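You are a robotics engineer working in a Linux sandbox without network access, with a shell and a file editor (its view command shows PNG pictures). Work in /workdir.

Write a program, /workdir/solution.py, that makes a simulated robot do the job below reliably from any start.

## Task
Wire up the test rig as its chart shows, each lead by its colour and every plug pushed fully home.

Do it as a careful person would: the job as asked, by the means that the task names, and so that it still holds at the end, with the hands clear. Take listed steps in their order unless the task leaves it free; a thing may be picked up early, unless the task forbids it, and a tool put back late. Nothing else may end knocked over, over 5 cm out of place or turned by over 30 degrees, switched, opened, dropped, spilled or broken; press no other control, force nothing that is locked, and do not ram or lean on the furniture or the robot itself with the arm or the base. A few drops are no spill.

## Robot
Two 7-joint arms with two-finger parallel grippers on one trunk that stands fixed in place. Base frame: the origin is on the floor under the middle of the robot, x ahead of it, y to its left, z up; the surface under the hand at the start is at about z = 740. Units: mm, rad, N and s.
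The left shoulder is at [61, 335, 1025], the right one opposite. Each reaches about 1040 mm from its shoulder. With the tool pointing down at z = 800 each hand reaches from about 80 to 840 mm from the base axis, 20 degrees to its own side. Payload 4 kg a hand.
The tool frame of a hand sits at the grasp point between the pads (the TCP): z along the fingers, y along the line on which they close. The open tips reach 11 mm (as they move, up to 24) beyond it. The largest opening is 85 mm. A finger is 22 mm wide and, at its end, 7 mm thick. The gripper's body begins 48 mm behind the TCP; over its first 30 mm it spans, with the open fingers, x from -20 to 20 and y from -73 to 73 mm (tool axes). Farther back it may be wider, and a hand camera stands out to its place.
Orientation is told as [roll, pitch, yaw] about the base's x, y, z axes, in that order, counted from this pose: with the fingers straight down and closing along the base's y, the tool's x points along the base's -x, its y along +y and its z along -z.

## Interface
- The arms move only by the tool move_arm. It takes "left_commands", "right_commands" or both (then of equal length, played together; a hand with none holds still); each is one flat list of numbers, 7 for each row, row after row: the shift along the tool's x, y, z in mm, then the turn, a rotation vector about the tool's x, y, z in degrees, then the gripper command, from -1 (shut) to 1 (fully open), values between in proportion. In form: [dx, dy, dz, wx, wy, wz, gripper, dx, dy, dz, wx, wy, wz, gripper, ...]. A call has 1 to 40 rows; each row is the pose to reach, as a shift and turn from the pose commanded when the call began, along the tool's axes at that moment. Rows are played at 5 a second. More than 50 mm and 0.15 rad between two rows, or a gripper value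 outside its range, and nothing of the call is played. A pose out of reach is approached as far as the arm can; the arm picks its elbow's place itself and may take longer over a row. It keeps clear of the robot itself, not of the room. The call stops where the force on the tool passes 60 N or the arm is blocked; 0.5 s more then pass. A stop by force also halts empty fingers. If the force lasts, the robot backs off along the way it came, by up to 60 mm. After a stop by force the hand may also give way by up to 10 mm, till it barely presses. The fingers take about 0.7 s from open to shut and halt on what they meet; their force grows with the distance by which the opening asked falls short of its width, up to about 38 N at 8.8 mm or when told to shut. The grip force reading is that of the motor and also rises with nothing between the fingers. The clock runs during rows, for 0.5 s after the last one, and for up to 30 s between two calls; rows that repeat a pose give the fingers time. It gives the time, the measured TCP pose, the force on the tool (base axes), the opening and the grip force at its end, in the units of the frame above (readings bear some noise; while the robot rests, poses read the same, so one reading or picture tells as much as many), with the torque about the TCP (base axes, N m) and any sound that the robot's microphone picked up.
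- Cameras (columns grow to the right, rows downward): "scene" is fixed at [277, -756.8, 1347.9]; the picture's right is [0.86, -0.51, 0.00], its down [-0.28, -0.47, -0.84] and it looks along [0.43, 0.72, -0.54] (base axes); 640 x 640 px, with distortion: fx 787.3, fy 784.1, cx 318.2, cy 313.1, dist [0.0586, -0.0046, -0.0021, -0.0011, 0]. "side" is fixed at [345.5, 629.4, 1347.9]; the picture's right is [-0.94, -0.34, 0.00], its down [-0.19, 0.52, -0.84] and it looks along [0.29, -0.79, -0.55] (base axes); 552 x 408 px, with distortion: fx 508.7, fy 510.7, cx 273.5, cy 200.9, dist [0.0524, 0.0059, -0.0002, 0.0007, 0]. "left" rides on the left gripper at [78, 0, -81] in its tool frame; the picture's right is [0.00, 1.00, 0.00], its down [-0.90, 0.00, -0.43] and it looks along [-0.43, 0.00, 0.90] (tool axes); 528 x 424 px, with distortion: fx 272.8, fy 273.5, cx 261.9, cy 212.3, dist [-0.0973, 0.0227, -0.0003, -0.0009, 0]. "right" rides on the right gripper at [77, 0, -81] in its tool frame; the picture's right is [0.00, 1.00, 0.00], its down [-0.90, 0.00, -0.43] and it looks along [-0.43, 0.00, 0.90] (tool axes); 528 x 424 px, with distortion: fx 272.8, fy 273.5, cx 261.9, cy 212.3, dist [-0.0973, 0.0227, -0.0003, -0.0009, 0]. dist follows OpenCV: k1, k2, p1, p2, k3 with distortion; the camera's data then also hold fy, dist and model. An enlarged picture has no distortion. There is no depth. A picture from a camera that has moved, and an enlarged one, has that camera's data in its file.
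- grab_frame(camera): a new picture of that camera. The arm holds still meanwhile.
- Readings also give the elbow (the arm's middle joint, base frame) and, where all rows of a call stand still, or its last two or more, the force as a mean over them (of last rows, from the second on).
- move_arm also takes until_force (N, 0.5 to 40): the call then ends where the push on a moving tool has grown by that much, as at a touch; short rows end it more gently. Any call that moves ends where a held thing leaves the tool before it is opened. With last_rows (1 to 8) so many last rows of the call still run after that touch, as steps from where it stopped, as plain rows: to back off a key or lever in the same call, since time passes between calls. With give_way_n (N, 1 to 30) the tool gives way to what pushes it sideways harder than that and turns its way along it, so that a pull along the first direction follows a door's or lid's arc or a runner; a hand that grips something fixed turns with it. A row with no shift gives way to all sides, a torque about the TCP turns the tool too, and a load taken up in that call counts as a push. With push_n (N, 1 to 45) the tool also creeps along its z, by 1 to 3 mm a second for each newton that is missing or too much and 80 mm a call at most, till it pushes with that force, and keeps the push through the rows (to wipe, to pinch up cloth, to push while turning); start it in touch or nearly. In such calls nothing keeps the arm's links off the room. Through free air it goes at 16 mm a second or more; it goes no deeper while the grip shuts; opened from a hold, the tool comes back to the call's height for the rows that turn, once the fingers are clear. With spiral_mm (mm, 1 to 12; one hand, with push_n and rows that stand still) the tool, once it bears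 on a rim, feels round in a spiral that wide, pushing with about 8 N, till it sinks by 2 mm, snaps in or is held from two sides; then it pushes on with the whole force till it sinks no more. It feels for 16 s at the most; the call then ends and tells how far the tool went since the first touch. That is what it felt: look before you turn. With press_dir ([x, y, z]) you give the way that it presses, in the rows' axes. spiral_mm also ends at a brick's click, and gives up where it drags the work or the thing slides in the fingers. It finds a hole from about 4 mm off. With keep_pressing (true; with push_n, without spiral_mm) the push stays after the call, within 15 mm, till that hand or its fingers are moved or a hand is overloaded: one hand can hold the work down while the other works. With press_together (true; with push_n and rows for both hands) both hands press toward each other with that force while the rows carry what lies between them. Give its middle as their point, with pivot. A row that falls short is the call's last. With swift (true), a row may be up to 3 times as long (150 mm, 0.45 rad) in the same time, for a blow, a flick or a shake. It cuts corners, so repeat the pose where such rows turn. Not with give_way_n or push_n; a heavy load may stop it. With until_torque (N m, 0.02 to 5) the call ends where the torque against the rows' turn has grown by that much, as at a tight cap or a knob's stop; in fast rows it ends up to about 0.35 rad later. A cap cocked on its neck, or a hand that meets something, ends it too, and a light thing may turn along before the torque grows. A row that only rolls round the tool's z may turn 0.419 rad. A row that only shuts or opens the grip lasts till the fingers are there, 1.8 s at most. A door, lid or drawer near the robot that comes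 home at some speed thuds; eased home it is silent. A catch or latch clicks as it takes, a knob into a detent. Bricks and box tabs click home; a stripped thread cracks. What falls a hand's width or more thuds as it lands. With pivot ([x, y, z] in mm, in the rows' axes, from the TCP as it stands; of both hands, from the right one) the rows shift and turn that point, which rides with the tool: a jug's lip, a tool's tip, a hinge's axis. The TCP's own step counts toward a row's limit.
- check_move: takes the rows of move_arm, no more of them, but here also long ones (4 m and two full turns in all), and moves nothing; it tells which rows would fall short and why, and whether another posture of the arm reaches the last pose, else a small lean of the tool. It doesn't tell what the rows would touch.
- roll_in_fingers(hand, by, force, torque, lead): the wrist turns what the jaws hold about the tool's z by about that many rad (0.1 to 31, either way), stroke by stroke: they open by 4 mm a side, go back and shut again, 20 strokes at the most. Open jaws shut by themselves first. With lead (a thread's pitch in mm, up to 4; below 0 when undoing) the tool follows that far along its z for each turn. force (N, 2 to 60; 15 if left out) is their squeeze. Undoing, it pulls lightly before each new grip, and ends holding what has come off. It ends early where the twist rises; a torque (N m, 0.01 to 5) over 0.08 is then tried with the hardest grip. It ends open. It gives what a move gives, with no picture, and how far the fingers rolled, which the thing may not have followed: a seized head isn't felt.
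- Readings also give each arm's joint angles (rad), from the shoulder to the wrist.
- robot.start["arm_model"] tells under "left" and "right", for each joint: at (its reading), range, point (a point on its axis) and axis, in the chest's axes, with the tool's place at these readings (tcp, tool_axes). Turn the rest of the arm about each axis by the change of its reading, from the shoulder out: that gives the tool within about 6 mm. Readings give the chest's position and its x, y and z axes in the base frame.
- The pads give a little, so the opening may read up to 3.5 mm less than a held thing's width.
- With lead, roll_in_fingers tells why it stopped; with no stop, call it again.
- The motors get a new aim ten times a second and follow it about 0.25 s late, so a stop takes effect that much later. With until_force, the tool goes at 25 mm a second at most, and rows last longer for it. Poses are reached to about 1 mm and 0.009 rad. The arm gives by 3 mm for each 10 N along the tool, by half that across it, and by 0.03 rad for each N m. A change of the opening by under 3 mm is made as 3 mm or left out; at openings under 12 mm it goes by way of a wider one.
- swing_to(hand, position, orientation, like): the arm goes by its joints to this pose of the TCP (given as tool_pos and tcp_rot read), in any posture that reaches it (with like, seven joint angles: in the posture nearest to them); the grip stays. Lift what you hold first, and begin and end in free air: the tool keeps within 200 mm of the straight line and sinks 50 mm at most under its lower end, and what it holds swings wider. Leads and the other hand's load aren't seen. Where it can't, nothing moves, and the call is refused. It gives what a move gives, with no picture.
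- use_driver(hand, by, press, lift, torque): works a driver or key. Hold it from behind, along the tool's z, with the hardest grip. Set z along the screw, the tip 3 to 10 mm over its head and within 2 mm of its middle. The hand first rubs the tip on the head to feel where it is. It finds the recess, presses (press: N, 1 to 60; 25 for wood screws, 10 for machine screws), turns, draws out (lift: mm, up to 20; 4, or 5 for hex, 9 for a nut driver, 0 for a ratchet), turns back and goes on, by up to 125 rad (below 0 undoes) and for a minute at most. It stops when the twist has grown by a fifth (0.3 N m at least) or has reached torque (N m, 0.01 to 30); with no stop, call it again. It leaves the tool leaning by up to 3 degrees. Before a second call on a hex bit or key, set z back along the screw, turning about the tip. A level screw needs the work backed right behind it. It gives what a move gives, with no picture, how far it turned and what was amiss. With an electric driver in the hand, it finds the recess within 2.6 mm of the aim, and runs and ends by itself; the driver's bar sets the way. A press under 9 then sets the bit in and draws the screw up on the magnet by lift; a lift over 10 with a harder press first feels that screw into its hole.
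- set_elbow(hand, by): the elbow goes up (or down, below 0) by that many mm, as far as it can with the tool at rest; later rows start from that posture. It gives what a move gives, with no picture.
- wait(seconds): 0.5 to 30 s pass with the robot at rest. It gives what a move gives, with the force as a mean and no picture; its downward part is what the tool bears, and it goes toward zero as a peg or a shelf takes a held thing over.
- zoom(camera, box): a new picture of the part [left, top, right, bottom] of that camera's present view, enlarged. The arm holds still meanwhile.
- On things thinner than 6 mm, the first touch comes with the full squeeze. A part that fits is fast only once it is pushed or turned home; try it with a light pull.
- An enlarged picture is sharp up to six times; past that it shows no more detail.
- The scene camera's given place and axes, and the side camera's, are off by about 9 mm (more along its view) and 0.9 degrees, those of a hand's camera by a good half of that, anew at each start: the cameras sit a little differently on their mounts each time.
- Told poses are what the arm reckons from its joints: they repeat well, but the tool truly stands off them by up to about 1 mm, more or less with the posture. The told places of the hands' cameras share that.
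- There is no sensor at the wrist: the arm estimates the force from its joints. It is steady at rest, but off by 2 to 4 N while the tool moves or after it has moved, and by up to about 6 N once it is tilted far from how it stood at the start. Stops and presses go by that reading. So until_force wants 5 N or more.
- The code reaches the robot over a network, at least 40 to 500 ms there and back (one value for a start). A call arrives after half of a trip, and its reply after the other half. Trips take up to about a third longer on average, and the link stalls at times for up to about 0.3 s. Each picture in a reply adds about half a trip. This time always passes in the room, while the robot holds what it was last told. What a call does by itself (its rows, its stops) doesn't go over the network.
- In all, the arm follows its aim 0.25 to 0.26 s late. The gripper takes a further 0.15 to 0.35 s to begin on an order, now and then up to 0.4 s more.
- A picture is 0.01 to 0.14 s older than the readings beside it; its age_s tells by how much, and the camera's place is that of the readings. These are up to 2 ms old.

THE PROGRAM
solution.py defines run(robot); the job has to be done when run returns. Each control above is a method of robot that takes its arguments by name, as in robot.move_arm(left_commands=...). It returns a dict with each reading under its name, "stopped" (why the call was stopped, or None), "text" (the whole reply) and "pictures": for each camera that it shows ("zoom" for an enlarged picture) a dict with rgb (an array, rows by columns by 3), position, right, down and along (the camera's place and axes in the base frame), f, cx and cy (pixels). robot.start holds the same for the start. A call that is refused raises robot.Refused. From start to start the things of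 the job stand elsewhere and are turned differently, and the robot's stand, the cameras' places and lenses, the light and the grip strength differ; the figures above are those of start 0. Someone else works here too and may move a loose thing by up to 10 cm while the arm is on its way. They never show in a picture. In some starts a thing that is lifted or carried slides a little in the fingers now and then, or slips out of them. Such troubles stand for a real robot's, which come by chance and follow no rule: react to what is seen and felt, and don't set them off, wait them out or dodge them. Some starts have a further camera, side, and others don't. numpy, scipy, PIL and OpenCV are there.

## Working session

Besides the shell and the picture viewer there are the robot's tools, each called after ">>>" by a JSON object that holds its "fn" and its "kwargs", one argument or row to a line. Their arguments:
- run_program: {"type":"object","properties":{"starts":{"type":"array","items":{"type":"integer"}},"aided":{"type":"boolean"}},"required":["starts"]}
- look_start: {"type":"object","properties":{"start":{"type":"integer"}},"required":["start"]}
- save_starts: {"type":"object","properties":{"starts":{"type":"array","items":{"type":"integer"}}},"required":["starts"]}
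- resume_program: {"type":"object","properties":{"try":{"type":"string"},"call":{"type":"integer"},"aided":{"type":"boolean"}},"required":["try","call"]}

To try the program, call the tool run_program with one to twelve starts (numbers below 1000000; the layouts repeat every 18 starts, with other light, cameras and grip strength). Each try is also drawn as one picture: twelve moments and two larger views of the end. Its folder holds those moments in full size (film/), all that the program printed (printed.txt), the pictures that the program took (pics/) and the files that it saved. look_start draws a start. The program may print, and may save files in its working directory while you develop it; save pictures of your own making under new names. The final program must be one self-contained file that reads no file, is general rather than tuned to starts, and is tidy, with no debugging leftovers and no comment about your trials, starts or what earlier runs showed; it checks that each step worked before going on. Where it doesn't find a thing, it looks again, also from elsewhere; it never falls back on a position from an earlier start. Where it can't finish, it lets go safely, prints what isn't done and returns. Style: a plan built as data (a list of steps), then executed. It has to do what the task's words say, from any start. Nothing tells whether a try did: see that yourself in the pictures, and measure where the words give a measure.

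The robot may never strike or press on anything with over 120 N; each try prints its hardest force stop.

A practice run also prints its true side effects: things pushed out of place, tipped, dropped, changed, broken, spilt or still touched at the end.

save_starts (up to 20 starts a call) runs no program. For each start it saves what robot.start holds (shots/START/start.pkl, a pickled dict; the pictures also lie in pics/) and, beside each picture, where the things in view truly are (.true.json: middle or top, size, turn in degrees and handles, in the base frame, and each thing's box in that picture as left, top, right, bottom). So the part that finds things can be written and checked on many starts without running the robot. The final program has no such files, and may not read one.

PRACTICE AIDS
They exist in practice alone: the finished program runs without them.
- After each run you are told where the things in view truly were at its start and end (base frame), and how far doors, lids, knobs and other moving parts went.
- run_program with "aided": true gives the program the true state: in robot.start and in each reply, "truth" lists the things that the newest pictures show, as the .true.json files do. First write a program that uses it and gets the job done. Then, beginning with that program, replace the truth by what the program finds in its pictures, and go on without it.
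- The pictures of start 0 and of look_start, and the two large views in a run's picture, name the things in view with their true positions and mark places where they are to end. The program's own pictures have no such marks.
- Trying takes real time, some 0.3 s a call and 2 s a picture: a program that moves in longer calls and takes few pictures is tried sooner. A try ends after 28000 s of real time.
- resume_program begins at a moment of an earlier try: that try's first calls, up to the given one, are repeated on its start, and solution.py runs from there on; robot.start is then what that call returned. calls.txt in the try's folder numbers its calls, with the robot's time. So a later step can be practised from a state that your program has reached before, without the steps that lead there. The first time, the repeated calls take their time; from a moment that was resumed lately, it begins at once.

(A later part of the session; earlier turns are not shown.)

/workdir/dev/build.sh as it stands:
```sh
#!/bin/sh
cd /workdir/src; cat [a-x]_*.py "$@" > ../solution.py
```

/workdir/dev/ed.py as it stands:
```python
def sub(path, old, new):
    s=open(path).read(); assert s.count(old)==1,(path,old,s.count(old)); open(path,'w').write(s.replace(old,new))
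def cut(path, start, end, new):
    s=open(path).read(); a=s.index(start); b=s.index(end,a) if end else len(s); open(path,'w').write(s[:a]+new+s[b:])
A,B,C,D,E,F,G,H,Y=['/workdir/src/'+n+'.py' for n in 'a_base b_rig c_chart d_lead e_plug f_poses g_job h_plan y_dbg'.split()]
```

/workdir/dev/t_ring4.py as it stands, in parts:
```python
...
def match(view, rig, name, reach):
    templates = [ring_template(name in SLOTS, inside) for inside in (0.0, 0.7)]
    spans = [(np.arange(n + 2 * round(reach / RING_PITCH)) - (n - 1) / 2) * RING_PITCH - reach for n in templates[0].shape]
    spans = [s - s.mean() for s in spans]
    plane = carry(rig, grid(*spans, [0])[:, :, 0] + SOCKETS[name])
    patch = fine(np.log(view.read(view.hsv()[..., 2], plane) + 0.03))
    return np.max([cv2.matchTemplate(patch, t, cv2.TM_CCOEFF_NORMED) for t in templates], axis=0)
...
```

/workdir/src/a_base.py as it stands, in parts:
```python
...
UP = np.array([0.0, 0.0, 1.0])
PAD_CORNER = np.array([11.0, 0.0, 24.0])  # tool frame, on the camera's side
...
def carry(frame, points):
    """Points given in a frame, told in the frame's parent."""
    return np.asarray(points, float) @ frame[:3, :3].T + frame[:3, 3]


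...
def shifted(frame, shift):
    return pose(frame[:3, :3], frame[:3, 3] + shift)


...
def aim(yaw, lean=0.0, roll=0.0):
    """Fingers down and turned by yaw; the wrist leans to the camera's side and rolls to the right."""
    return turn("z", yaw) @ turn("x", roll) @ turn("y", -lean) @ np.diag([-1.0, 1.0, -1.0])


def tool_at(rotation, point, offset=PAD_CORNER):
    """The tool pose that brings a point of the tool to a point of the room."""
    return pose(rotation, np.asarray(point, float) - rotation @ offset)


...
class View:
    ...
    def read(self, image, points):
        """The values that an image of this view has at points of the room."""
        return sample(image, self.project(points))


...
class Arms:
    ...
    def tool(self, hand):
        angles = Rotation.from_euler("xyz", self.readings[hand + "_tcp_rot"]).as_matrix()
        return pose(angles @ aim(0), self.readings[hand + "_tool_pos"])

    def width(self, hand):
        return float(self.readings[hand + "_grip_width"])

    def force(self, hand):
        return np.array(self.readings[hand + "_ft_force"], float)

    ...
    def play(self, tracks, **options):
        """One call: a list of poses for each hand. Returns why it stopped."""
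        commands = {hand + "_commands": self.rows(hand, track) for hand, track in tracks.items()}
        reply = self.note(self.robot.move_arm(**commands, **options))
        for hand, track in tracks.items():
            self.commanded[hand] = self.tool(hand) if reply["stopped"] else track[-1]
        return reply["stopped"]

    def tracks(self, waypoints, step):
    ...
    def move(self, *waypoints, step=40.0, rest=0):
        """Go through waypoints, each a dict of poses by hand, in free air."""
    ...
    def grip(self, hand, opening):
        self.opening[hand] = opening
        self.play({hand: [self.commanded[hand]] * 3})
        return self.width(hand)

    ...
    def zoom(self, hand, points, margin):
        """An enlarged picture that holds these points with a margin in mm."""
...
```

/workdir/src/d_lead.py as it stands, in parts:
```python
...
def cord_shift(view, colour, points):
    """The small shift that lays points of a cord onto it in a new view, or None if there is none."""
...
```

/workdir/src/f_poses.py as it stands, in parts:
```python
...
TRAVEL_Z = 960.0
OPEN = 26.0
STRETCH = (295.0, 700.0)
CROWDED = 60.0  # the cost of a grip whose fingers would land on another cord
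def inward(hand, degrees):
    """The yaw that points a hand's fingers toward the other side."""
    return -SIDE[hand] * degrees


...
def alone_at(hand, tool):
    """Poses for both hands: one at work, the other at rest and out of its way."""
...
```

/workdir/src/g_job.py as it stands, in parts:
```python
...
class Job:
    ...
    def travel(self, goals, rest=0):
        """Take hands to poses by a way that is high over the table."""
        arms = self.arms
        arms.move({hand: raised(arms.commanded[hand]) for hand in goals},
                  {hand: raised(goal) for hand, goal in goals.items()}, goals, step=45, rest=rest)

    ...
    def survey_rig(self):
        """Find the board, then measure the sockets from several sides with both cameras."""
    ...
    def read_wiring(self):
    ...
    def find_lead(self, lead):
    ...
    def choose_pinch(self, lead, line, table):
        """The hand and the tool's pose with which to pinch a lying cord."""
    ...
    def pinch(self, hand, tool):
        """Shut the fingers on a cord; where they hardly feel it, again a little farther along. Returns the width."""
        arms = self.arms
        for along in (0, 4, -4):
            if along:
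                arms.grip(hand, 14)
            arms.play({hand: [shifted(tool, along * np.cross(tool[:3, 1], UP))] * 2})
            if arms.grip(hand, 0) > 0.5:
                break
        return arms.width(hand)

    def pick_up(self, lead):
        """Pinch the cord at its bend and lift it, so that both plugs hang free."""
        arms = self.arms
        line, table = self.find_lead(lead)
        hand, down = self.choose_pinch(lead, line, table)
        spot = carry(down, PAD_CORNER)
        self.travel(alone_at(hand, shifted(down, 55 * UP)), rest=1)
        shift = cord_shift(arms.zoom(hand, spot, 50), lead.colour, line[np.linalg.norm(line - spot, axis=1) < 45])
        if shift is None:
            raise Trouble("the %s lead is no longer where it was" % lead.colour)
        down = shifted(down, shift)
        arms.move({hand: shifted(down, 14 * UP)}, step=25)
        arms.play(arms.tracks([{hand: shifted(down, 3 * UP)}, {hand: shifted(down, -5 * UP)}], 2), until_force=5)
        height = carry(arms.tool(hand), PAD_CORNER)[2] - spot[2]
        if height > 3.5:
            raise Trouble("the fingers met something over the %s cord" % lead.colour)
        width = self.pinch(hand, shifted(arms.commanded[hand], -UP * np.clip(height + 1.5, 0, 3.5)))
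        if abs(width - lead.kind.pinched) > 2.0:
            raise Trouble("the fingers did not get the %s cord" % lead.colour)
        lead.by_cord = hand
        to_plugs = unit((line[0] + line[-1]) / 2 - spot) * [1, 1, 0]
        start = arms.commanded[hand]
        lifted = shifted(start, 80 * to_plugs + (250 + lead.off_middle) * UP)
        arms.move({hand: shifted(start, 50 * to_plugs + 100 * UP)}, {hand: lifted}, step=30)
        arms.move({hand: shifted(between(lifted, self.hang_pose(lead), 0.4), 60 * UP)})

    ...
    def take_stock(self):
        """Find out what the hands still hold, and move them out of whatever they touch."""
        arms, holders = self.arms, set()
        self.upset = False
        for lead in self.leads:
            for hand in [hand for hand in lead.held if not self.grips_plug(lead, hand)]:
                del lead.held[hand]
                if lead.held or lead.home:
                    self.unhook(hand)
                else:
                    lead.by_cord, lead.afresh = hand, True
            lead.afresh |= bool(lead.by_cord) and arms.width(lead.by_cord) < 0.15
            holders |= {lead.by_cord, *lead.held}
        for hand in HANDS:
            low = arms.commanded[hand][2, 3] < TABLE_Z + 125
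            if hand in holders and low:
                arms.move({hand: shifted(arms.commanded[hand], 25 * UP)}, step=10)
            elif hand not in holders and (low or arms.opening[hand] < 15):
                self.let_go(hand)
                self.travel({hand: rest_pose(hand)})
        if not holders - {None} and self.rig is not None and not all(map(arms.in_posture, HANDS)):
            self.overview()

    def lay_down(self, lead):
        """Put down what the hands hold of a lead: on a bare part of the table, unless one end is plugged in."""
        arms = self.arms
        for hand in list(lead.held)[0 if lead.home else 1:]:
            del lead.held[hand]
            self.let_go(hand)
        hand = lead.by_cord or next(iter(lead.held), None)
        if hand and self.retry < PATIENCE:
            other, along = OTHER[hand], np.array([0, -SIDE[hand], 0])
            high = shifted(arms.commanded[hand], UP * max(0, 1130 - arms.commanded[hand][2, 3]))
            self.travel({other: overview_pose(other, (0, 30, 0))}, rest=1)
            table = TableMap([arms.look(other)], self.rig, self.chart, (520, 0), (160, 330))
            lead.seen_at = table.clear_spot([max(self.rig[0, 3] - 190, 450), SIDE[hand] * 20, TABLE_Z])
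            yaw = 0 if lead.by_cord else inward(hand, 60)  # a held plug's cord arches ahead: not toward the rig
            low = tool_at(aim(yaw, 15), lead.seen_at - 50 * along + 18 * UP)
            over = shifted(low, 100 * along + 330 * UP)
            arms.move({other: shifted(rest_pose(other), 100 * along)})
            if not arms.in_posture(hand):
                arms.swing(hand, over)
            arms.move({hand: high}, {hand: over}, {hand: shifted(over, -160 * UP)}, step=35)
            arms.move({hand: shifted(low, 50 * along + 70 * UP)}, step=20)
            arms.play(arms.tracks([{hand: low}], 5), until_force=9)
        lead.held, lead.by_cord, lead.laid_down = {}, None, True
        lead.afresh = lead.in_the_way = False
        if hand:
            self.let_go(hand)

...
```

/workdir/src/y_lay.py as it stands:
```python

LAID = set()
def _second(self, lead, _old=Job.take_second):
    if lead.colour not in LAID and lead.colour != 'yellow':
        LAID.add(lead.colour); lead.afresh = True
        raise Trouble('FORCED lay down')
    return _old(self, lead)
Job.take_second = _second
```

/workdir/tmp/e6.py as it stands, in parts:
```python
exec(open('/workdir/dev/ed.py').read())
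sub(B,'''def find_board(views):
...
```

View /workdir/tmp/m.png

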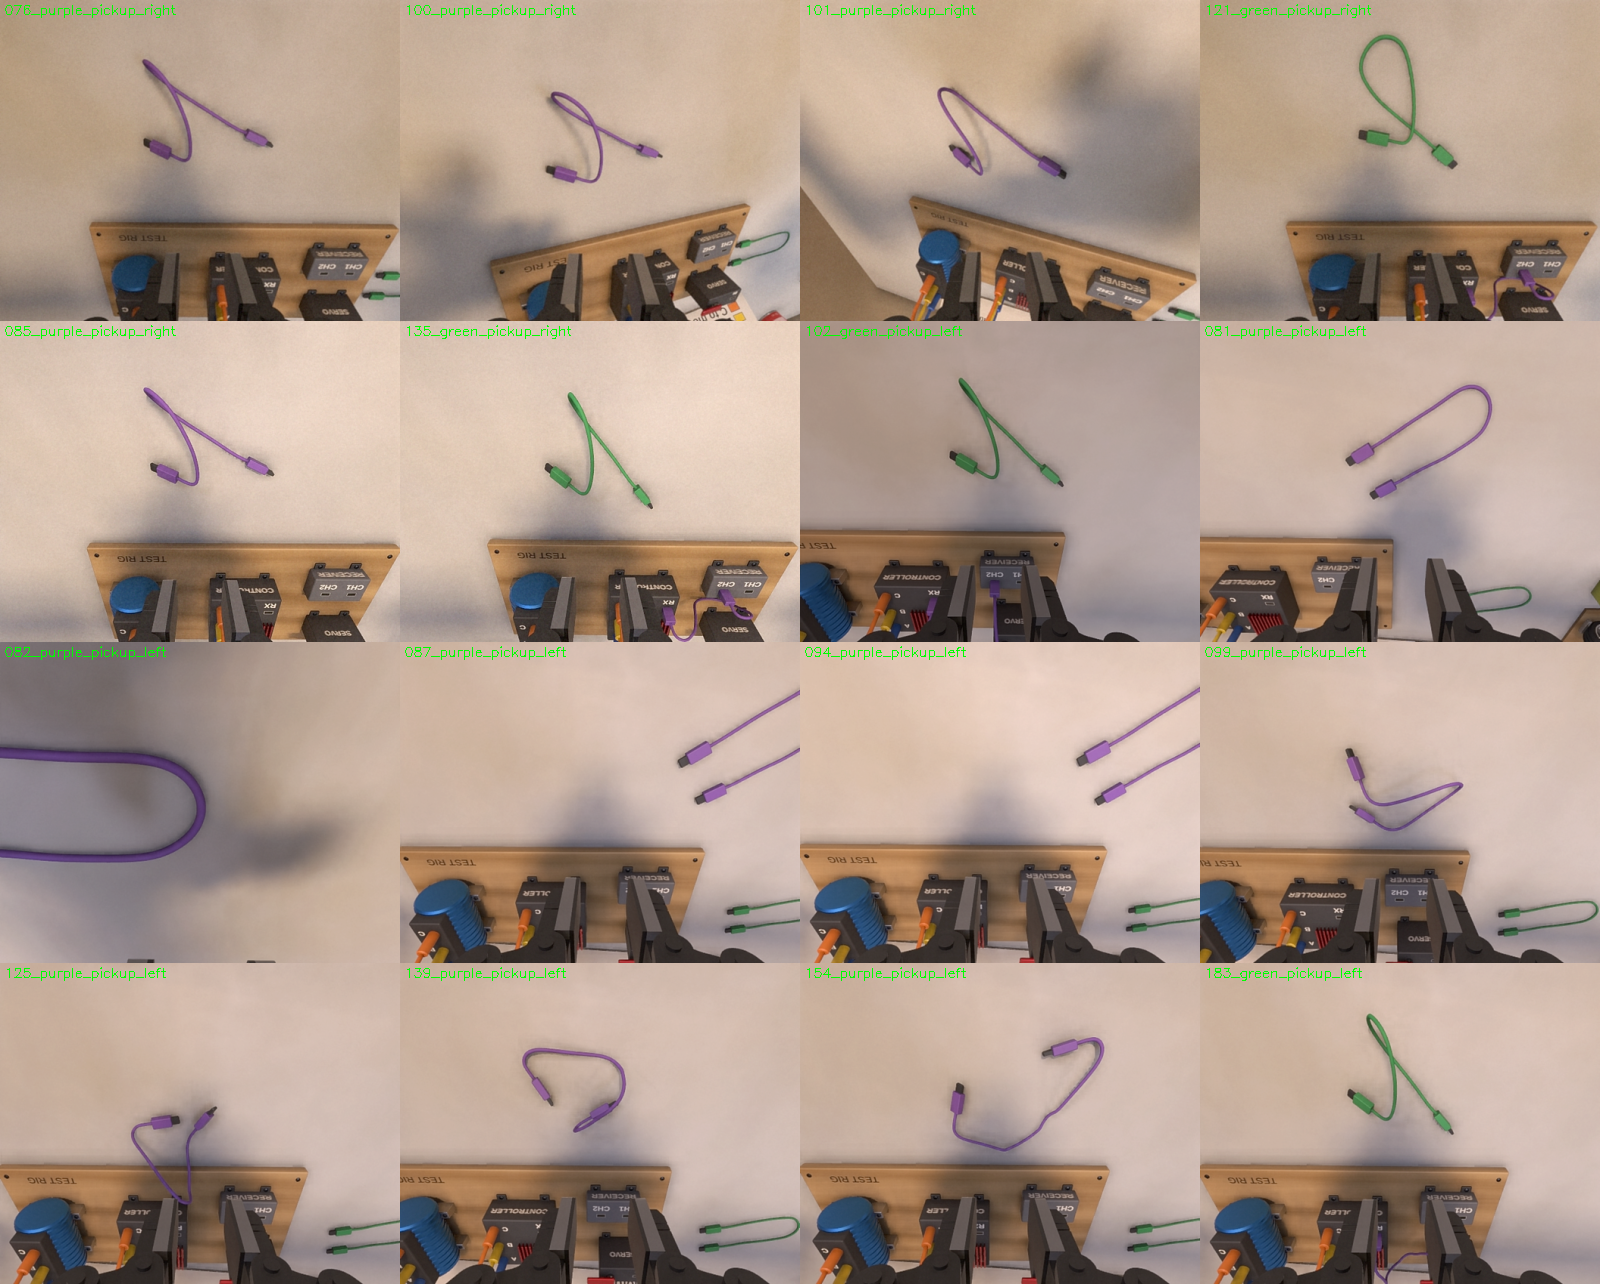

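```bash
cd /workdir && python3 - <<'EOF'
import glob,re
rows=[]
for f in sorted(glob.glob('runs/0[123]*/log.txt')):
    L=open(f).read().splitlines(); cur=None
    for i,l in enumerate(L):
        if l.startswith('['):
            if cur and cur['g']:
                cur['next']=l; 
                nxt=' '.join(L[i+1:i+6]); cur['ok']='no ' if re.search(r'plugs \[\] .*plugs \[\] .*plugs \[\]',nxt) else 'ok'
                rows.append(cur)
            cur=dict(f=f[5:18],h=l,g=[],stop='') if re.search(r'pick_up (purple|green)',l) else None
        elif cur is not None:
            m=re.match(r'\s+grip (\w+) 0 -> ([\d.]+) corner \[(.*)\]',l)
            if m: cur['g'].append((m[1][0],float(m[2]),[float(x) for x in m[3].split()]))
            m=re.search(r'stopped in row (\d+)',l)
            if m: cur['stop']=m[1]
print(len(rows))
for r in rows:
    if len(r['g'])>1 or r['g'][0][1]<0.8 or r['ok']!='ok': print(r['f'],r['stop'],r['ok'],r['next'].split('] ',1)[1][-32:],[(g[0],g[1],g[2][2]) for g in r['g']], r['g'][0][2][:2])
import numpy as np
z=np.array([(r['g'][0][2][2],r['g'][0][1]) for r in rows if r['g'][0][2][2]<744])
for lo in np.arange(738,743,0.5):
    s=z[(z[:,0]>=lo)&(z[:,0]<lo+.5)]
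    if len(s): print(lo,len(s),np.percentile(s[:,1],[0,25,50,75,100]))
EOF
```

```text
51
022_start0/lo 10 no  take_first purple [] w 0.0 24.0 [('l', 0.3, 740.0), ('l', 0.0, 740.1), ('l', 0.0, 740.8)] [438.6, 182.8]
022_start7/lo 10 ok take_first purple [] w 0.3 23.5 [('l', 0.3, 740.1), ('l', 0.9, 740.2)] [417.7, 8.3]
022_start7/lo 10 ok take_first green [] w 0.9 23.5 [('l', 0.3, 740.3), ('l', 0.9, 740.2)] [630.5, 301.6]
022_start8/lo  no  take_first green [] w 23.2 0.0 [('r', 0.0, 764.2), ('r', 0.0, 764.1), ('r', 0.0, 764.1)] [543.7, 19.6]
022_start9/lo 10 ok lay_down purple [] w 0.7 23.5 [('l', 0.7, 740.4)] [489.0, 247.4]
031_start1069 10 no  take_first purple [] w 0.0 23.5 [('l', 0.0, 740.6), ('l', 0.0, 741.2), ('l', 0.0, 740.9)] [382.1, 180.1]
031_start1069 10 no  take_first purple [] w 0.0 23.5 [('l', 0.0, 739.9), ('l', 0.0, 741.1), ('l', 0.0, 741.4)] [379.0, 178.6]
031_start1069 10 ok take_first purple [] w 0.5 23.5 [('l', 0.5, 740.0), ('l', 0.5, 739.9), ('l', 0.7, 739.8)] [378.3, 173.7]
031_start1069 10 ok take_first purple [] w 0.0 23.5 [('l', 0.7, 740.1)] [473.5, 64.0]
031_start1069 10 ok take_first purple [] w 1.7 22.8 [('l', 0.5, 740.4), ('l', 1.7, 740.5)] [413.4, 17.5]
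031_start1069 10 ok take_first purple [] w 0.5 25.7 [('l', 0.7, 740.2)] [493.3, 14.0]
031_start1069 9 ok take_first green [] w 0.7 22.8 [('l', 0.0, 741.2), ('l', 0.0, 742.5), ('l', 1.2, 741.0)] [511.8, 99.6]
739.5 14 [0.    0.95  1.1   1.275 2.   ]
740.0 20 [0.3  0.65 1.05 1.3  1.7 ]
740.5 6 [0.   1.1  1.25 1.55 1.6 ]
741.0 1 [0. 0. 0. 0. 0.]
741.5 1 [1.7 1.7 1.7 1.7 1.7]
```

```bash
cd /workdir && cat src/z_pinch.py; ls runs | tail -40 | tr '\n' ' '; sed -n 330,348p runs/031_start1069/calls.txt
```

```text
def run(robot):
    a = Arms(robot); h = 'left'; a.opening[h] = 26.0; a.opening['right'] = 0; T = a.tool(h); ims = []
    a.move({h: backed(T, 25)}, step=12, rest=6)
    for x, z in ((0, -25), (18, -20), (18, 20), (18, 48), (0, 40)):
        a.move({h: T @ pose(None, [x, 0, z])}, step=12, rest=2)
        ims.append(a.zoom(h, carry(a.tool(h), [8, 0, 30]), 45).rgb)
    for op in (18, 12, 0):
        print(a.grip(h, op)); ims.append(a.zoom(h, carry(a.tool(h), [8, 0, 30]), 45).rgb)
    cv2.imwrite('z.png', cv2.resize(np.vstack([np.hstack(ims[:4]), np.hstack(ims[4:])])[:, :, ::-1], (1600, 642), interpolation=cv2.INTER_AREA))
019_start1 020_start1 021_start1 022_start0 022_start1 022_start3 022_start5 022_start6 022_start7 022_start8 022_start9 023_start9 024_start9 025_start101 025_start112 025_start123 025_start134 025_start145 025_start156 025_start167 025_start178 025_start189 025_start200 029_start1008 029_start1029 029_start1050 029_start1069 029_start1090 029_start1111 029_start1130 029_start1151 029_start1153 029_start1174 029_start1200 029_start145 030_start1090 031_start1069 031_start1130 031_start1151 031_start1200 330 388.8 s move_arm
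331 389.5 s move_arm
332 390.3 s move_arm
333 391.0 s move_arm
334 391.8 s move_arm
335 392.7 s move_arm
336 394.3 s move_arm
337 395.4 s move_arm
338 395.5 s check_move
339 397.2 s move_arm
340 398.6 s move_arm
341 398.6 s zoom
342 398.7 s zoom
343 399.8 s move_arm
344 400.8 s move_arm
345 401.7 s move_arm
346 402.7 s move_arm
347 403.6 s move_arm
348 404.4 s move_arm
```

```bash
cd /workdir && cat > src/z_pinch2.py <<'EOF'


def run(robot):
    job = Job(robot); a = job.arms
    job.survey_rig(); job.read_wiring()
    for lead in job.leads[3:]:
        ims = []
        for op, extra in ((24, None), (24, 0.0), (24, 0.8), (24, 2.5), (24, 4.0), (12, 0.0), (12, 1.5), (12, 3.0)):
            job.step = (Job.pick_up, lead)
            line, table = job.find_lead(lead)
            hand, down = job.choose_pinch(lead, line, table)
            spot = carry(down, PAD_CORNER)
            a.opening[hand] = op
            job.travel(alone_at(hand, shifted(down, 55 * UP)), rest=1)
            shift = cord_shift(a.zoom(hand, spot, 50), lead.colour, line[np.linalg.norm(line - spot, axis=1) < 45])
            down = shifted(down, shift)
            a.move({hand: shifted(down, 14 * UP)}, step=25, rest=2)
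            f0 = a.force(hand)[2]
            a.play(a.tracks([{hand: shifted(down, 3 * UP)}, {hand: shifted(down, -5 * UP)}], 2), until_force=5)
            z = lambda: 'z %.1f cmd %.1f F %.1f w %.1f' % (carry(a.tool(hand), PAD_CORNER)[2], carry(a.commanded[hand], PAD_CORNER)[2], a.force(hand)[2] - f0, a.width(hand))
            height = carry(a.tool(hand), PAD_CORNER)[2] - spot[2]
            out = [lead.colour, op, extra, z()]
            a.play({hand: [shifted(a.commanded[hand], -UP * (np.clip(height + 1.5, 0, 3.5) if extra is None else extra))] * 2})
            out.append(z())
            a.grip(hand, 0); out.append(z())
            ims.append(a.zoom(hand, carry(a.tool(hand), PAD_CORNER), 10).rgb)
            T = a.commanded[hand]
            a.move({hand: shifted(T, 10 * UP)}, step=10, rest=2); out.append('w %.1f' % a.width(hand))
            ims.append(a.zoom(hand, carry(a.tool(hand), PAD_CORNER), 10).rgb)
            a.move({hand: shifted(T, 6 * UP)}, step=10); a.grip(hand, 24); a.move({hand: shifted(T, 50 * UP)})
            print(*out, sep=' | ')
        ims = [cv2.resize(im, (400, 320)) for im in ims]
        cv2.imwrite(lead.colour + '.png', np.vstack([np.hstack(ims[k:k + 4]) for k in range(0, 16, 4)])[:, :, ::-1])
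EOF
dev/build.sh z_pinch2.py
```

```text
(no output)
```

>>> {"fn": "run_program", "kwargs": {
  "starts": [1069,0]
}}

```text
start 1069: the program ran to its end; ended at 318 s after 261 calls; force stops 0; side effects: none; picture: runs/032_start1069/film.png
truly, at the start (base frame, mm): blue lead middle [752.0, -362.0, 743.0]; blue plug middle [753.0, -284.0, 745.0], turned -16.0 degrees; blue plug middle [793.0, -296.0, 745.0], turned -16.0 degrees; yellow lead middle [492.0, -306.0, 743.0]; yellow plug middle [471.0, -231.0, 745.0], turned 0.0 degrees; yellow plug middle [513.0, -231.0, 745.0], turned 1.0 degrees; orange lead middle [492.0, -378.0, 745.0]; orange plug middle [451.0, -310.0, 745.0], turned 16.0 degrees; orange plug middle [494.0, -301.0, 745.0], turned 13.0 degrees; green lead middle [639.0, 254.0, 742.0]; green plug middle [635.0, 180.0, 743.0], turned 14.0 degrees; green plug middle [675.0, 190.0, 743.0], turned 14.0 degrees; purple lead middle [410.0, 143.0, 742.0]; purple plug middle [429.0, 71.0, 743.0], turned 31.0 degrees; purple plug middle [465.0, 93.0, 743.0], turned 31.0 degrees
truly, at the end (base frame, mm): blue lead middle [752.0, -362.0, 743.0]; blue plug middle [753.0, -284.0, 745.0], turned -16.0 degrees; blue plug middle [793.0, -296.0, 745.0], turned -16.0 degrees; yellow lead middle [492.0, -306.0, 743.0]; yellow plug middle [471.0, -231.0, 745.0], turned 0.0 degrees; yellow plug middle [513.0, -231.0, 745.0], turned 1.0 degrees; orange lead middle [492.0, -378.0, 745.0]; orange plug middle [451.0, -310.0, 745.0], turned 16.0 degrees; orange plug middle [494.0, -301.0, 745.0], turned 13.0 degrees; green lead middle [636.0, 261.0, 742.0]; green plug middle [633.0, 185.0, 743.0], turned 15.0 degrees; green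 plug middle [675.0, 200.0, 743.0], turned 13.0 degrees; purple lead middle [408.0, 144.0, 742.0]; purple plug middle [432.0, 69.0, 743.0], turned 31.0 degrees; purple plug middle [465.0, 102.0, 743.0], turned 31.0 degrees; car wheel middle [690.0, 421.0, 774.0], turned -90.0 degrees
blue: motor A to controller A
yellow: motor B to controller B
orange: motor C to controller C
purple: controller RX to receiver CH2
green: receiver CH1 to servo IN
purple | 24 | None | z 739.9 cmd 739.9 F 3.0 w 24.5 | z 739.9 cmd 738.5 F 5.4 w 24.5 | z 739.9 cmd 738.5 F 6.1 w 0.5 | w 0.5
purple | 24 | 0.0 | z 740.0 cmd 740.0 F 1.9 w 24.5 | z 740.0 cmd 740.0 F 1.6 w 24.5 | z 740.6 cmd 740.0 F 2.1 w 0.5 | w 0.5
purple | 24 | 0.8 | z 740.0 cmd 740.0 F 0.4 w 23.5 | z 739.9 cmd 739.2 F 2.5 w 23.5 | z 740.0 cmd 739.2 F 2.9 w 0.7 | w 0.7
purple | 24 | 2.5 | z 740.0 cmd 740.0 F -0.8 w 23.5 | z 740.0 cmd 737.5 F 3.6 w 23.5 | z 739.9 cmd 737.5 F 5.9 w 0.7 | w 0.7
purple | 24 | 4.0 | z 739.9 cmd 739.9 F 2.4 w 23.5 | z 739.8 cmd 735.9 F 11.7 w 23.5 | z 739.8 cmd 735.9 F 10.3 w 1.2 | w 1.2
purple | 12 | 0.0 | z 740.6 cmd 740.6 F 0.6 w 12.0 | z 740.6 cmd 740.6 F 0.3 w 12.0 | z 740.6 cmd 740.6 F 0.1 w 1.2 | w 1.2
purple | 12 | 1.5 | z 740.2 cmd 740.2 F 1.1 w 12.5 | z 740.2 cmd 738.7 F 4.9 w 12.5 | z 739.9 cmd 738.7 F 5.1 w 0.7 | w 0.7
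purple | 12 | 3.0 | z 740.3 cmd 740.3 F 1.6 w 11.5 | z 740.2 cmd 737.3 F 8.4 w 11.5 | z 740.0 cmd 737.3 F 6.8 w 0.7 | w 0.7
green | 24 | None | z 740.2 cmd 740.2 F 3.1 w 23.5 | z 740.2 cmd 738.5 F 5.7 w 23.5 | z 740.1 cmd 738.5 F 5.8 w 1.2 | w 1.2
green | 24 | 0.0 | z 740.2 cmd 740.2 F 0.8 w 24.0 | z 740.2 cmd 740.2 F 0.3 w 24.0 | z 740.6 cmd 740.2 F 0.9 w 0.5 | w 0.5
green | 24 | 0.8 | z 740.0 cmd 740.0 F 1.8 w 24.5 | z 740.0 cmd 739.2 F 3.8 w 24.5 | z 740.1 cmd 739.2 F 3.2 w 0.7 | w 0.7
green | 24 | 2.5 | z 740.1 cmd 740.1 F 0.3 w 23.5 | z 740.1 cmd 737.6 F 3.0 w 23.5 | z 740.2 cmd 737.6 F 4.2 w 1.2 | w 1.2
green | 24 | 4.0 | z 740.2 cmd 740.2 F 0.9 w 24.0 | z 740.1 cmd 736.2 F 7.8 w 24.0 | z 740.0 cmd 736.2 F 7.8 w 0.7 | w 0.7
green | 12 | 0.0 | z 740.3 cmd 740.3 F 0.1 w 11.5 | z 740.3 cmd 740.3 F 0.2 w 11.5 | z 740.3 cmd 740.3 F 0.1 w 1.2 | w 1.2
green | 12 | 1.5 | z 740.5 cmd 740.5 F 1.4 w 12.5 | z 740.5 cmd 739.0 F 4.9 w 12.5 | z 740.2 cmd 739.0 F 3.9 w 0.7 | w 0.7
green | 12 | 3.0 | z 740.6 cmd 740.6 F 1.2 w 11.5 | z 740.6 cmd 737.6 F 5.3 w 11.5 | z 740.0 cmd 737.6 F 4.5 w 1.2 | w 1.2

start 0: the program ran to its end; ended at 323 s after 261 calls; force stops 0; side effects: none; picture: runs/032_start0/film.png
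truly, at the start (base frame, mm): blue lead middle [808.0, -359.0, 743.0]; blue plug middle [824.0, -283.0, 745.0], turned -27.0 degrees; blue plug middle [862.0, -302.0, 745.0], turned -27.0 degrees; yellow lead middle [668.0, -389.0, 743.0]; yellow plug middle [677.0, -311.0, 745.0], turned -22.0 degrees; yellow plug middle [716.0, -326.0, 745.0], turned -22.0 degrees; orange lead middle [471.0, -233.0, 743.0]; orange plug middle [481.0, -156.0, 745.0], turned -23.0 degrees; orange plug middle [519.0, -172.0, 745.0], turned -23.0 degrees; green lead middle [711.0, 235.0, 742.0]; green plug middle [672.0, 171.0, 743.0], turned -14.0 degrees; green plug middle [713.0, 161.0, 743.0], turned -14.0 degrees; purple lead middle [468.0, 144.0, 742.0]; purple plug middle [488.0, 73.0, 743.0], turned 32.0 degrees; purple plug middle [523.0, 95.0, 743.0], turned 32.0 degrees
truly, at the end (base frame, mm): blue lead middle [808.0, -359.0, 743.0]; blue plug middle [824.0, -283.0, 745.0], turned -27.0 degrees; blue plug middle [862.0, -302.0, 745.0], turned -27.0 degrees; yellow lead middle [668.0, -389.0, 743.0]; yellow plug middle [677.0, -311.0, 745.0], turned -22.0 degrees; yellow plug middle [716.0, -326.0, 745.0], turned -22.0 degrees; orange lead middle [471.0, -233.0, 743.0]; orange plug middle [481.0, -156.0, 745.0], turned -23.0 degrees; orange plug middle [519.0, -172.0, 745.0], turned -23.0 degrees; green lead middle [713.0, 241.0, 742.0]; green plug middle [674.0, 180.0, 743.0], turned -14.0 degrees; green plug middle [714.0, 165.0, 743.0], turned -15.0 degrees; purple lead middle [466.0, 146.0, 742.0]; purple plug middle [488.0, 72.0, 743.0], turned 32.0 degrees; purple plug middle [522.0, 101.0, 743.0], turned 31.0 degrees; car wheel middle [740.0, 421.0, 774.0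], turned -90.0 degrees
blue: motor A to controller A
yellow: motor B to controller B
orange: motor C to controller C
purple: controller RX to receiver CH2
green: receiver CH1 to servo IN
purple | 24 | None | z 739.8 cmd 739.8 F 0.5 w 24.3 | z 739.7 cmd 738.5 F 2.4 w 24.3 | z 740.1 cmd 738.5 F 2.5 w 0.3 | w 0.3
purple | 24 | 0.0 | z 739.8 cmd 739.8 F 0.3 w 24.3 | z 739.8 cmd 739.8 F 0.0 w 24.3 | z 740.1 cmd 739.8 F 0.0 w 0.3 | w 0.3
purple | 24 | 0.8 | z 740.0 cmd 740.0 F 0.6 w 24.3 | z 739.9 cmd 739.2 F 2.3 w 24.3 | z 739.9 cmd 739.2 F 2.5 w 0.3 | w 0.3
purple | 24 | 2.5 | z 739.8 cmd 739.8 F 1.8 w 23.7 | z 739.7 cmd 737.3 F 5.9 w 23.7 | z 739.8 cmd 737.3 F 6.9 w 0.8 | w 0.8
purple | 24 | 4.0 | z 739.8 cmd 739.8 F 0.0 w 23.7 | z 739.7 cmd 735.8 F 8.8 w 24.0 | z 740.0 cmd 735.8 F 8.7 w 0.8 | w 0.8
purple | 12 | 0.0 | z 740.2 cmd 740.2 F 2.1 w 12.0 | z 740.2 cmd 740.2 F 1.6 w 12.0 | z 740.2 cmd 740.2 F 1.6 w 0.8 | w 0.8
purple | 12 | 1.5 | z 740.4 cmd 740.4 F 1.1 w 12.0 | z 740.3 cmd 738.9 F 3.2 w 12.0 | z 740.1 cmd 738.9 F 3.5 w 1.3 | w 0.8
purple | 12 | 3.0 | z 740.1 cmd 740.1 F 1.0 w 12.0 | z 740.0 cmd 737.1 F 7.3 w 12.0 | z 739.8 cmd 737.1 F 6.8 w 0.8 | w 0.8
green | 24 | None | z 739.7 cmd 739.7 F -0.3 w 24.0 | z 739.7 cmd 738.5 F 1.0 w 24.0 | z 739.8 cmd 738.5 F 1.2 w 1.3 | w 1.3
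green | 24 | 0.0 | z 740.0 cmd 740.0 F 1.6 w 24.0 | z 740.0 cmd 740.0 F 1.3 w 24.0 | z 740.1 cmd 740.0 F 1.0 w 0.8 | w 0.8
green | 24 | 0.8 | z 739.9 cmd 739.9 F 1.4 w 23.7 | z 739.9 cmd 739.1 F 3.1 w 23.7 | z 739.8 cmd 739.1 F 2.6 w 1.3 | w 1.3
green | 24 | 2.5 | z 739.9 cmd 739.9 F 1.4 w 24.3 | z 739.8 cmd 737.4 F 5.2 w 24.3 | z 739.7 cmd 737.4 F 4.3 w 1.3 | w 1.3
green | 24 | 4.0 | z 739.7 cmd 739.7 F 2.6 w 24.0 | z 739.6 cmd 735.7 F 7.5 w 24.3 | z 739.7 cmd 735.7 F 6.2 w 1.3 | w 1.3
green | 12 | 0.0 | z 740.3 cmd 740.3 F 1.2 w 12.5 | z 740.3 cmd 740.3 F 0.7 w 12.5 | z 740.4 cmd 740.3 F -0.4 w 0.8 | w 0.8
green | 12 | 1.5 | z 740.1 cmd 740.1 F 0.2 w 12.0 | z 740.0 cmd 738.6 F 2.6 w 11.5 | z 739.9 cmd 738.6 F 1.4 w 1.3 | w 1.3
green | 12 | 3.0 | z 740.2 cmd 740.2 F -0.7 w 12.0 | z 740.1 cmd 737.2 F 3.5 w 12.0 | z 739.9 cmd 737.2 F 2.7 w 1.3 | w 1.3
```

View /workdir/runs/032_start0/purple.png

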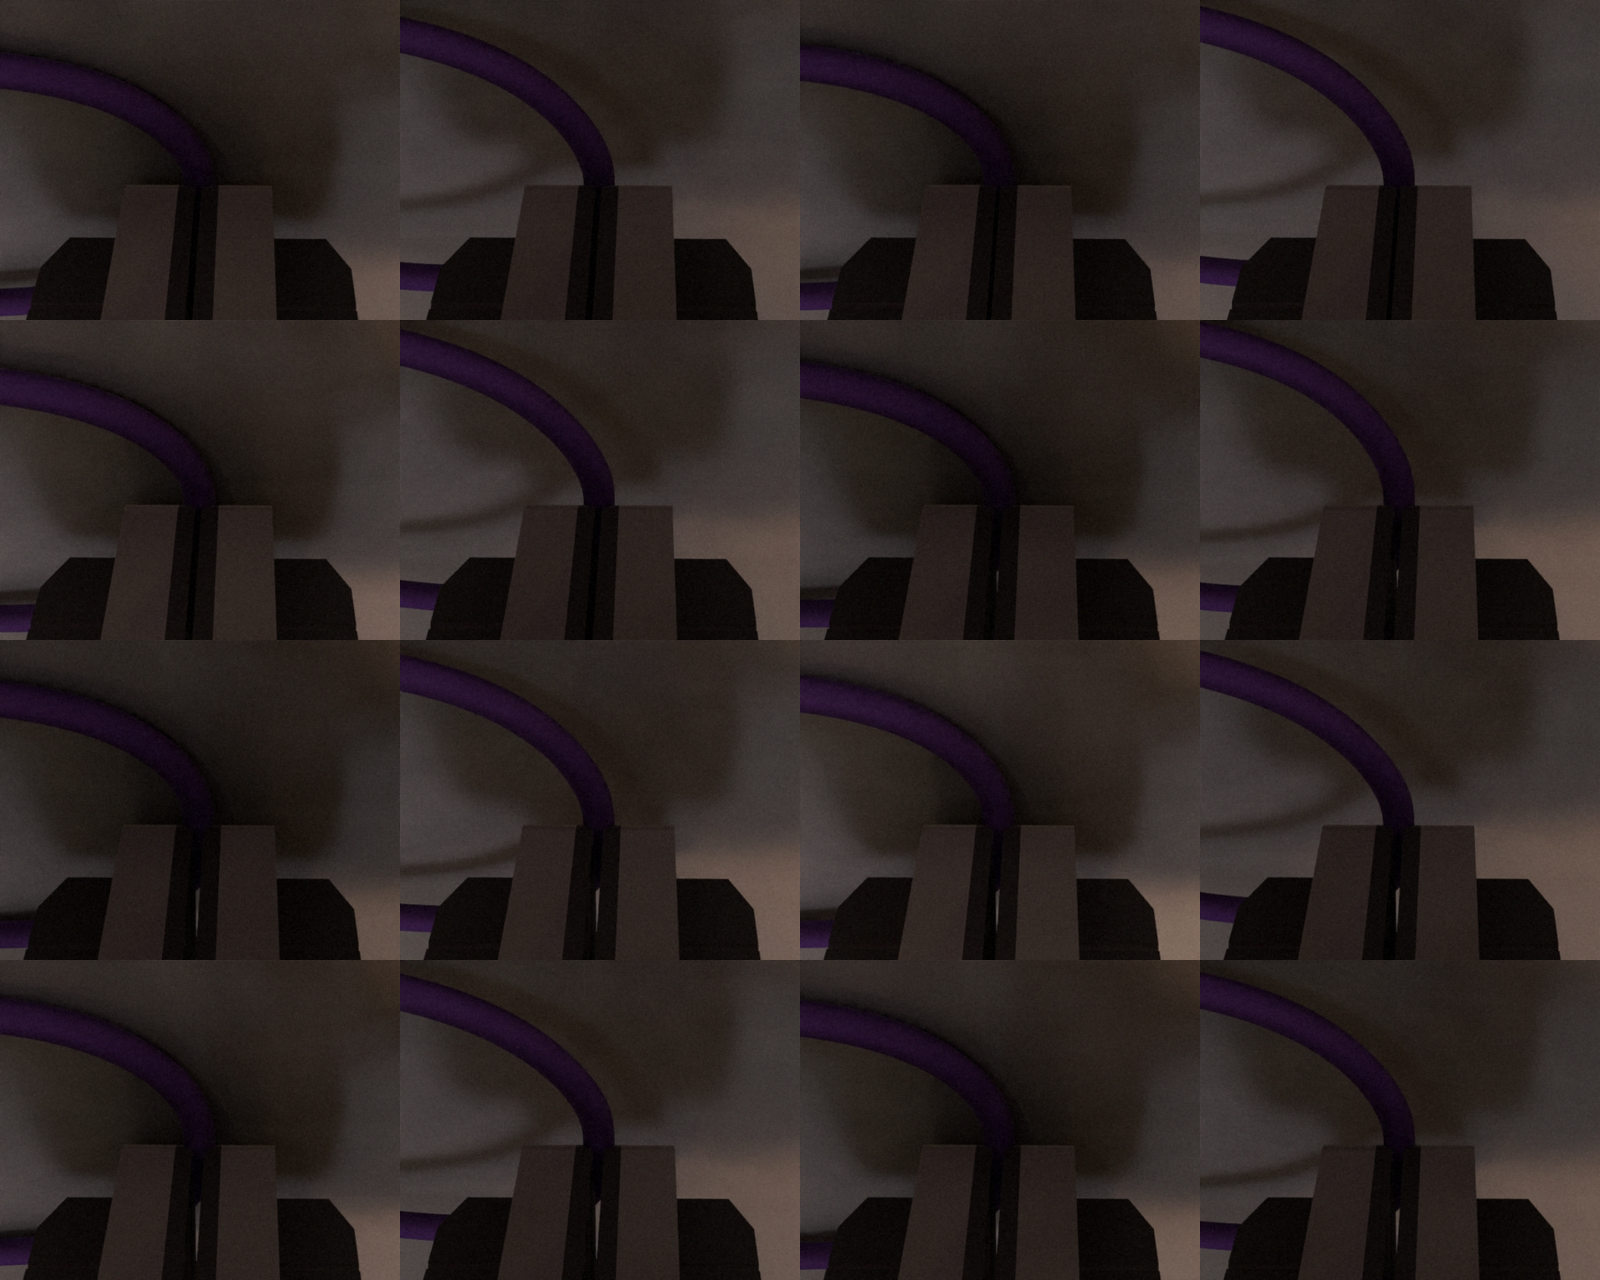

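```bash
cd /workdir && python3 - <<'EOF'
exec(open('/workdir/dev/ed.py').read())
sub(G, """        for along in (0, 4, -4):
            if along:
                arms.grip(hand, 14)
            arms.play({hand: [shifted(tool, along * np.cross(tool[:3, 1], UP))] * 2})
""", """        for along in (0, 4, -4):
            if along:
                arms.grip(hand, 14)
                arms.play({hand: [shifted(tool, 8 * UP)] * 2})
            arms.play({hand: [shifted(tool, along * np.cross(tool[:3, 1], UP))] * 2})
""")
sub(G, """np.clip(height + 1.5, 0, 3.5)))
        if abs(width - lead.kind.pinched) > 2.0:
""", """np.clip(height + 3.2, 0, 5.0)))
        if abs(width - lead.kind.pinched) > 2.0 or width < SHUT:
""")
sub(G, "arms.width(lead.by_cord) < 0.15", "arms.width(lead.by_cord) < SHUT")
sub(F, "OPEN = 26.0\n", "OPEN, SHUT = 26.0, 0.15\n")
sub(G, """            yaw = 0 if lead.by_cord else inward(hand, 60)  # a held plug's cord arches ahead: not toward the rig
            low = tool_at(aim(yaw, 15), lead.seen_at - 50 * along + 18 * UP)
""", """            yaw, drag = (0, 100) if lead.by_cord else (inward(hand, 65), 200)  # the cord trails, away from the rig
            low = tool_at(aim(yaw, 15 - abs(yaw) / 6), lead.seen_at - drag / 2 * along + 18 * UP)
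""")
sub(G, """            arms.move({hand: high}, {hand: over}, {hand: shifted(over, -160 * UP)}, step=35)
            arms.move({hand: shifted(low, 50 * along + 70 * UP)}, step=20)
""", """            arms.move({hand: high}, {hand: over}, {hand: shifted(low, drag * along + 180 * UP)}, step=35)
            arms.move({hand: shifted(low, drag / 2 * along + 0.7 * drag * UP)},
                      {hand: shifted(low, 35 * along + 55 * UP)}, step=20)
""")
EOF
dev/build.sh y_dbg.py y_lay.py
```

```text
(no output)
```

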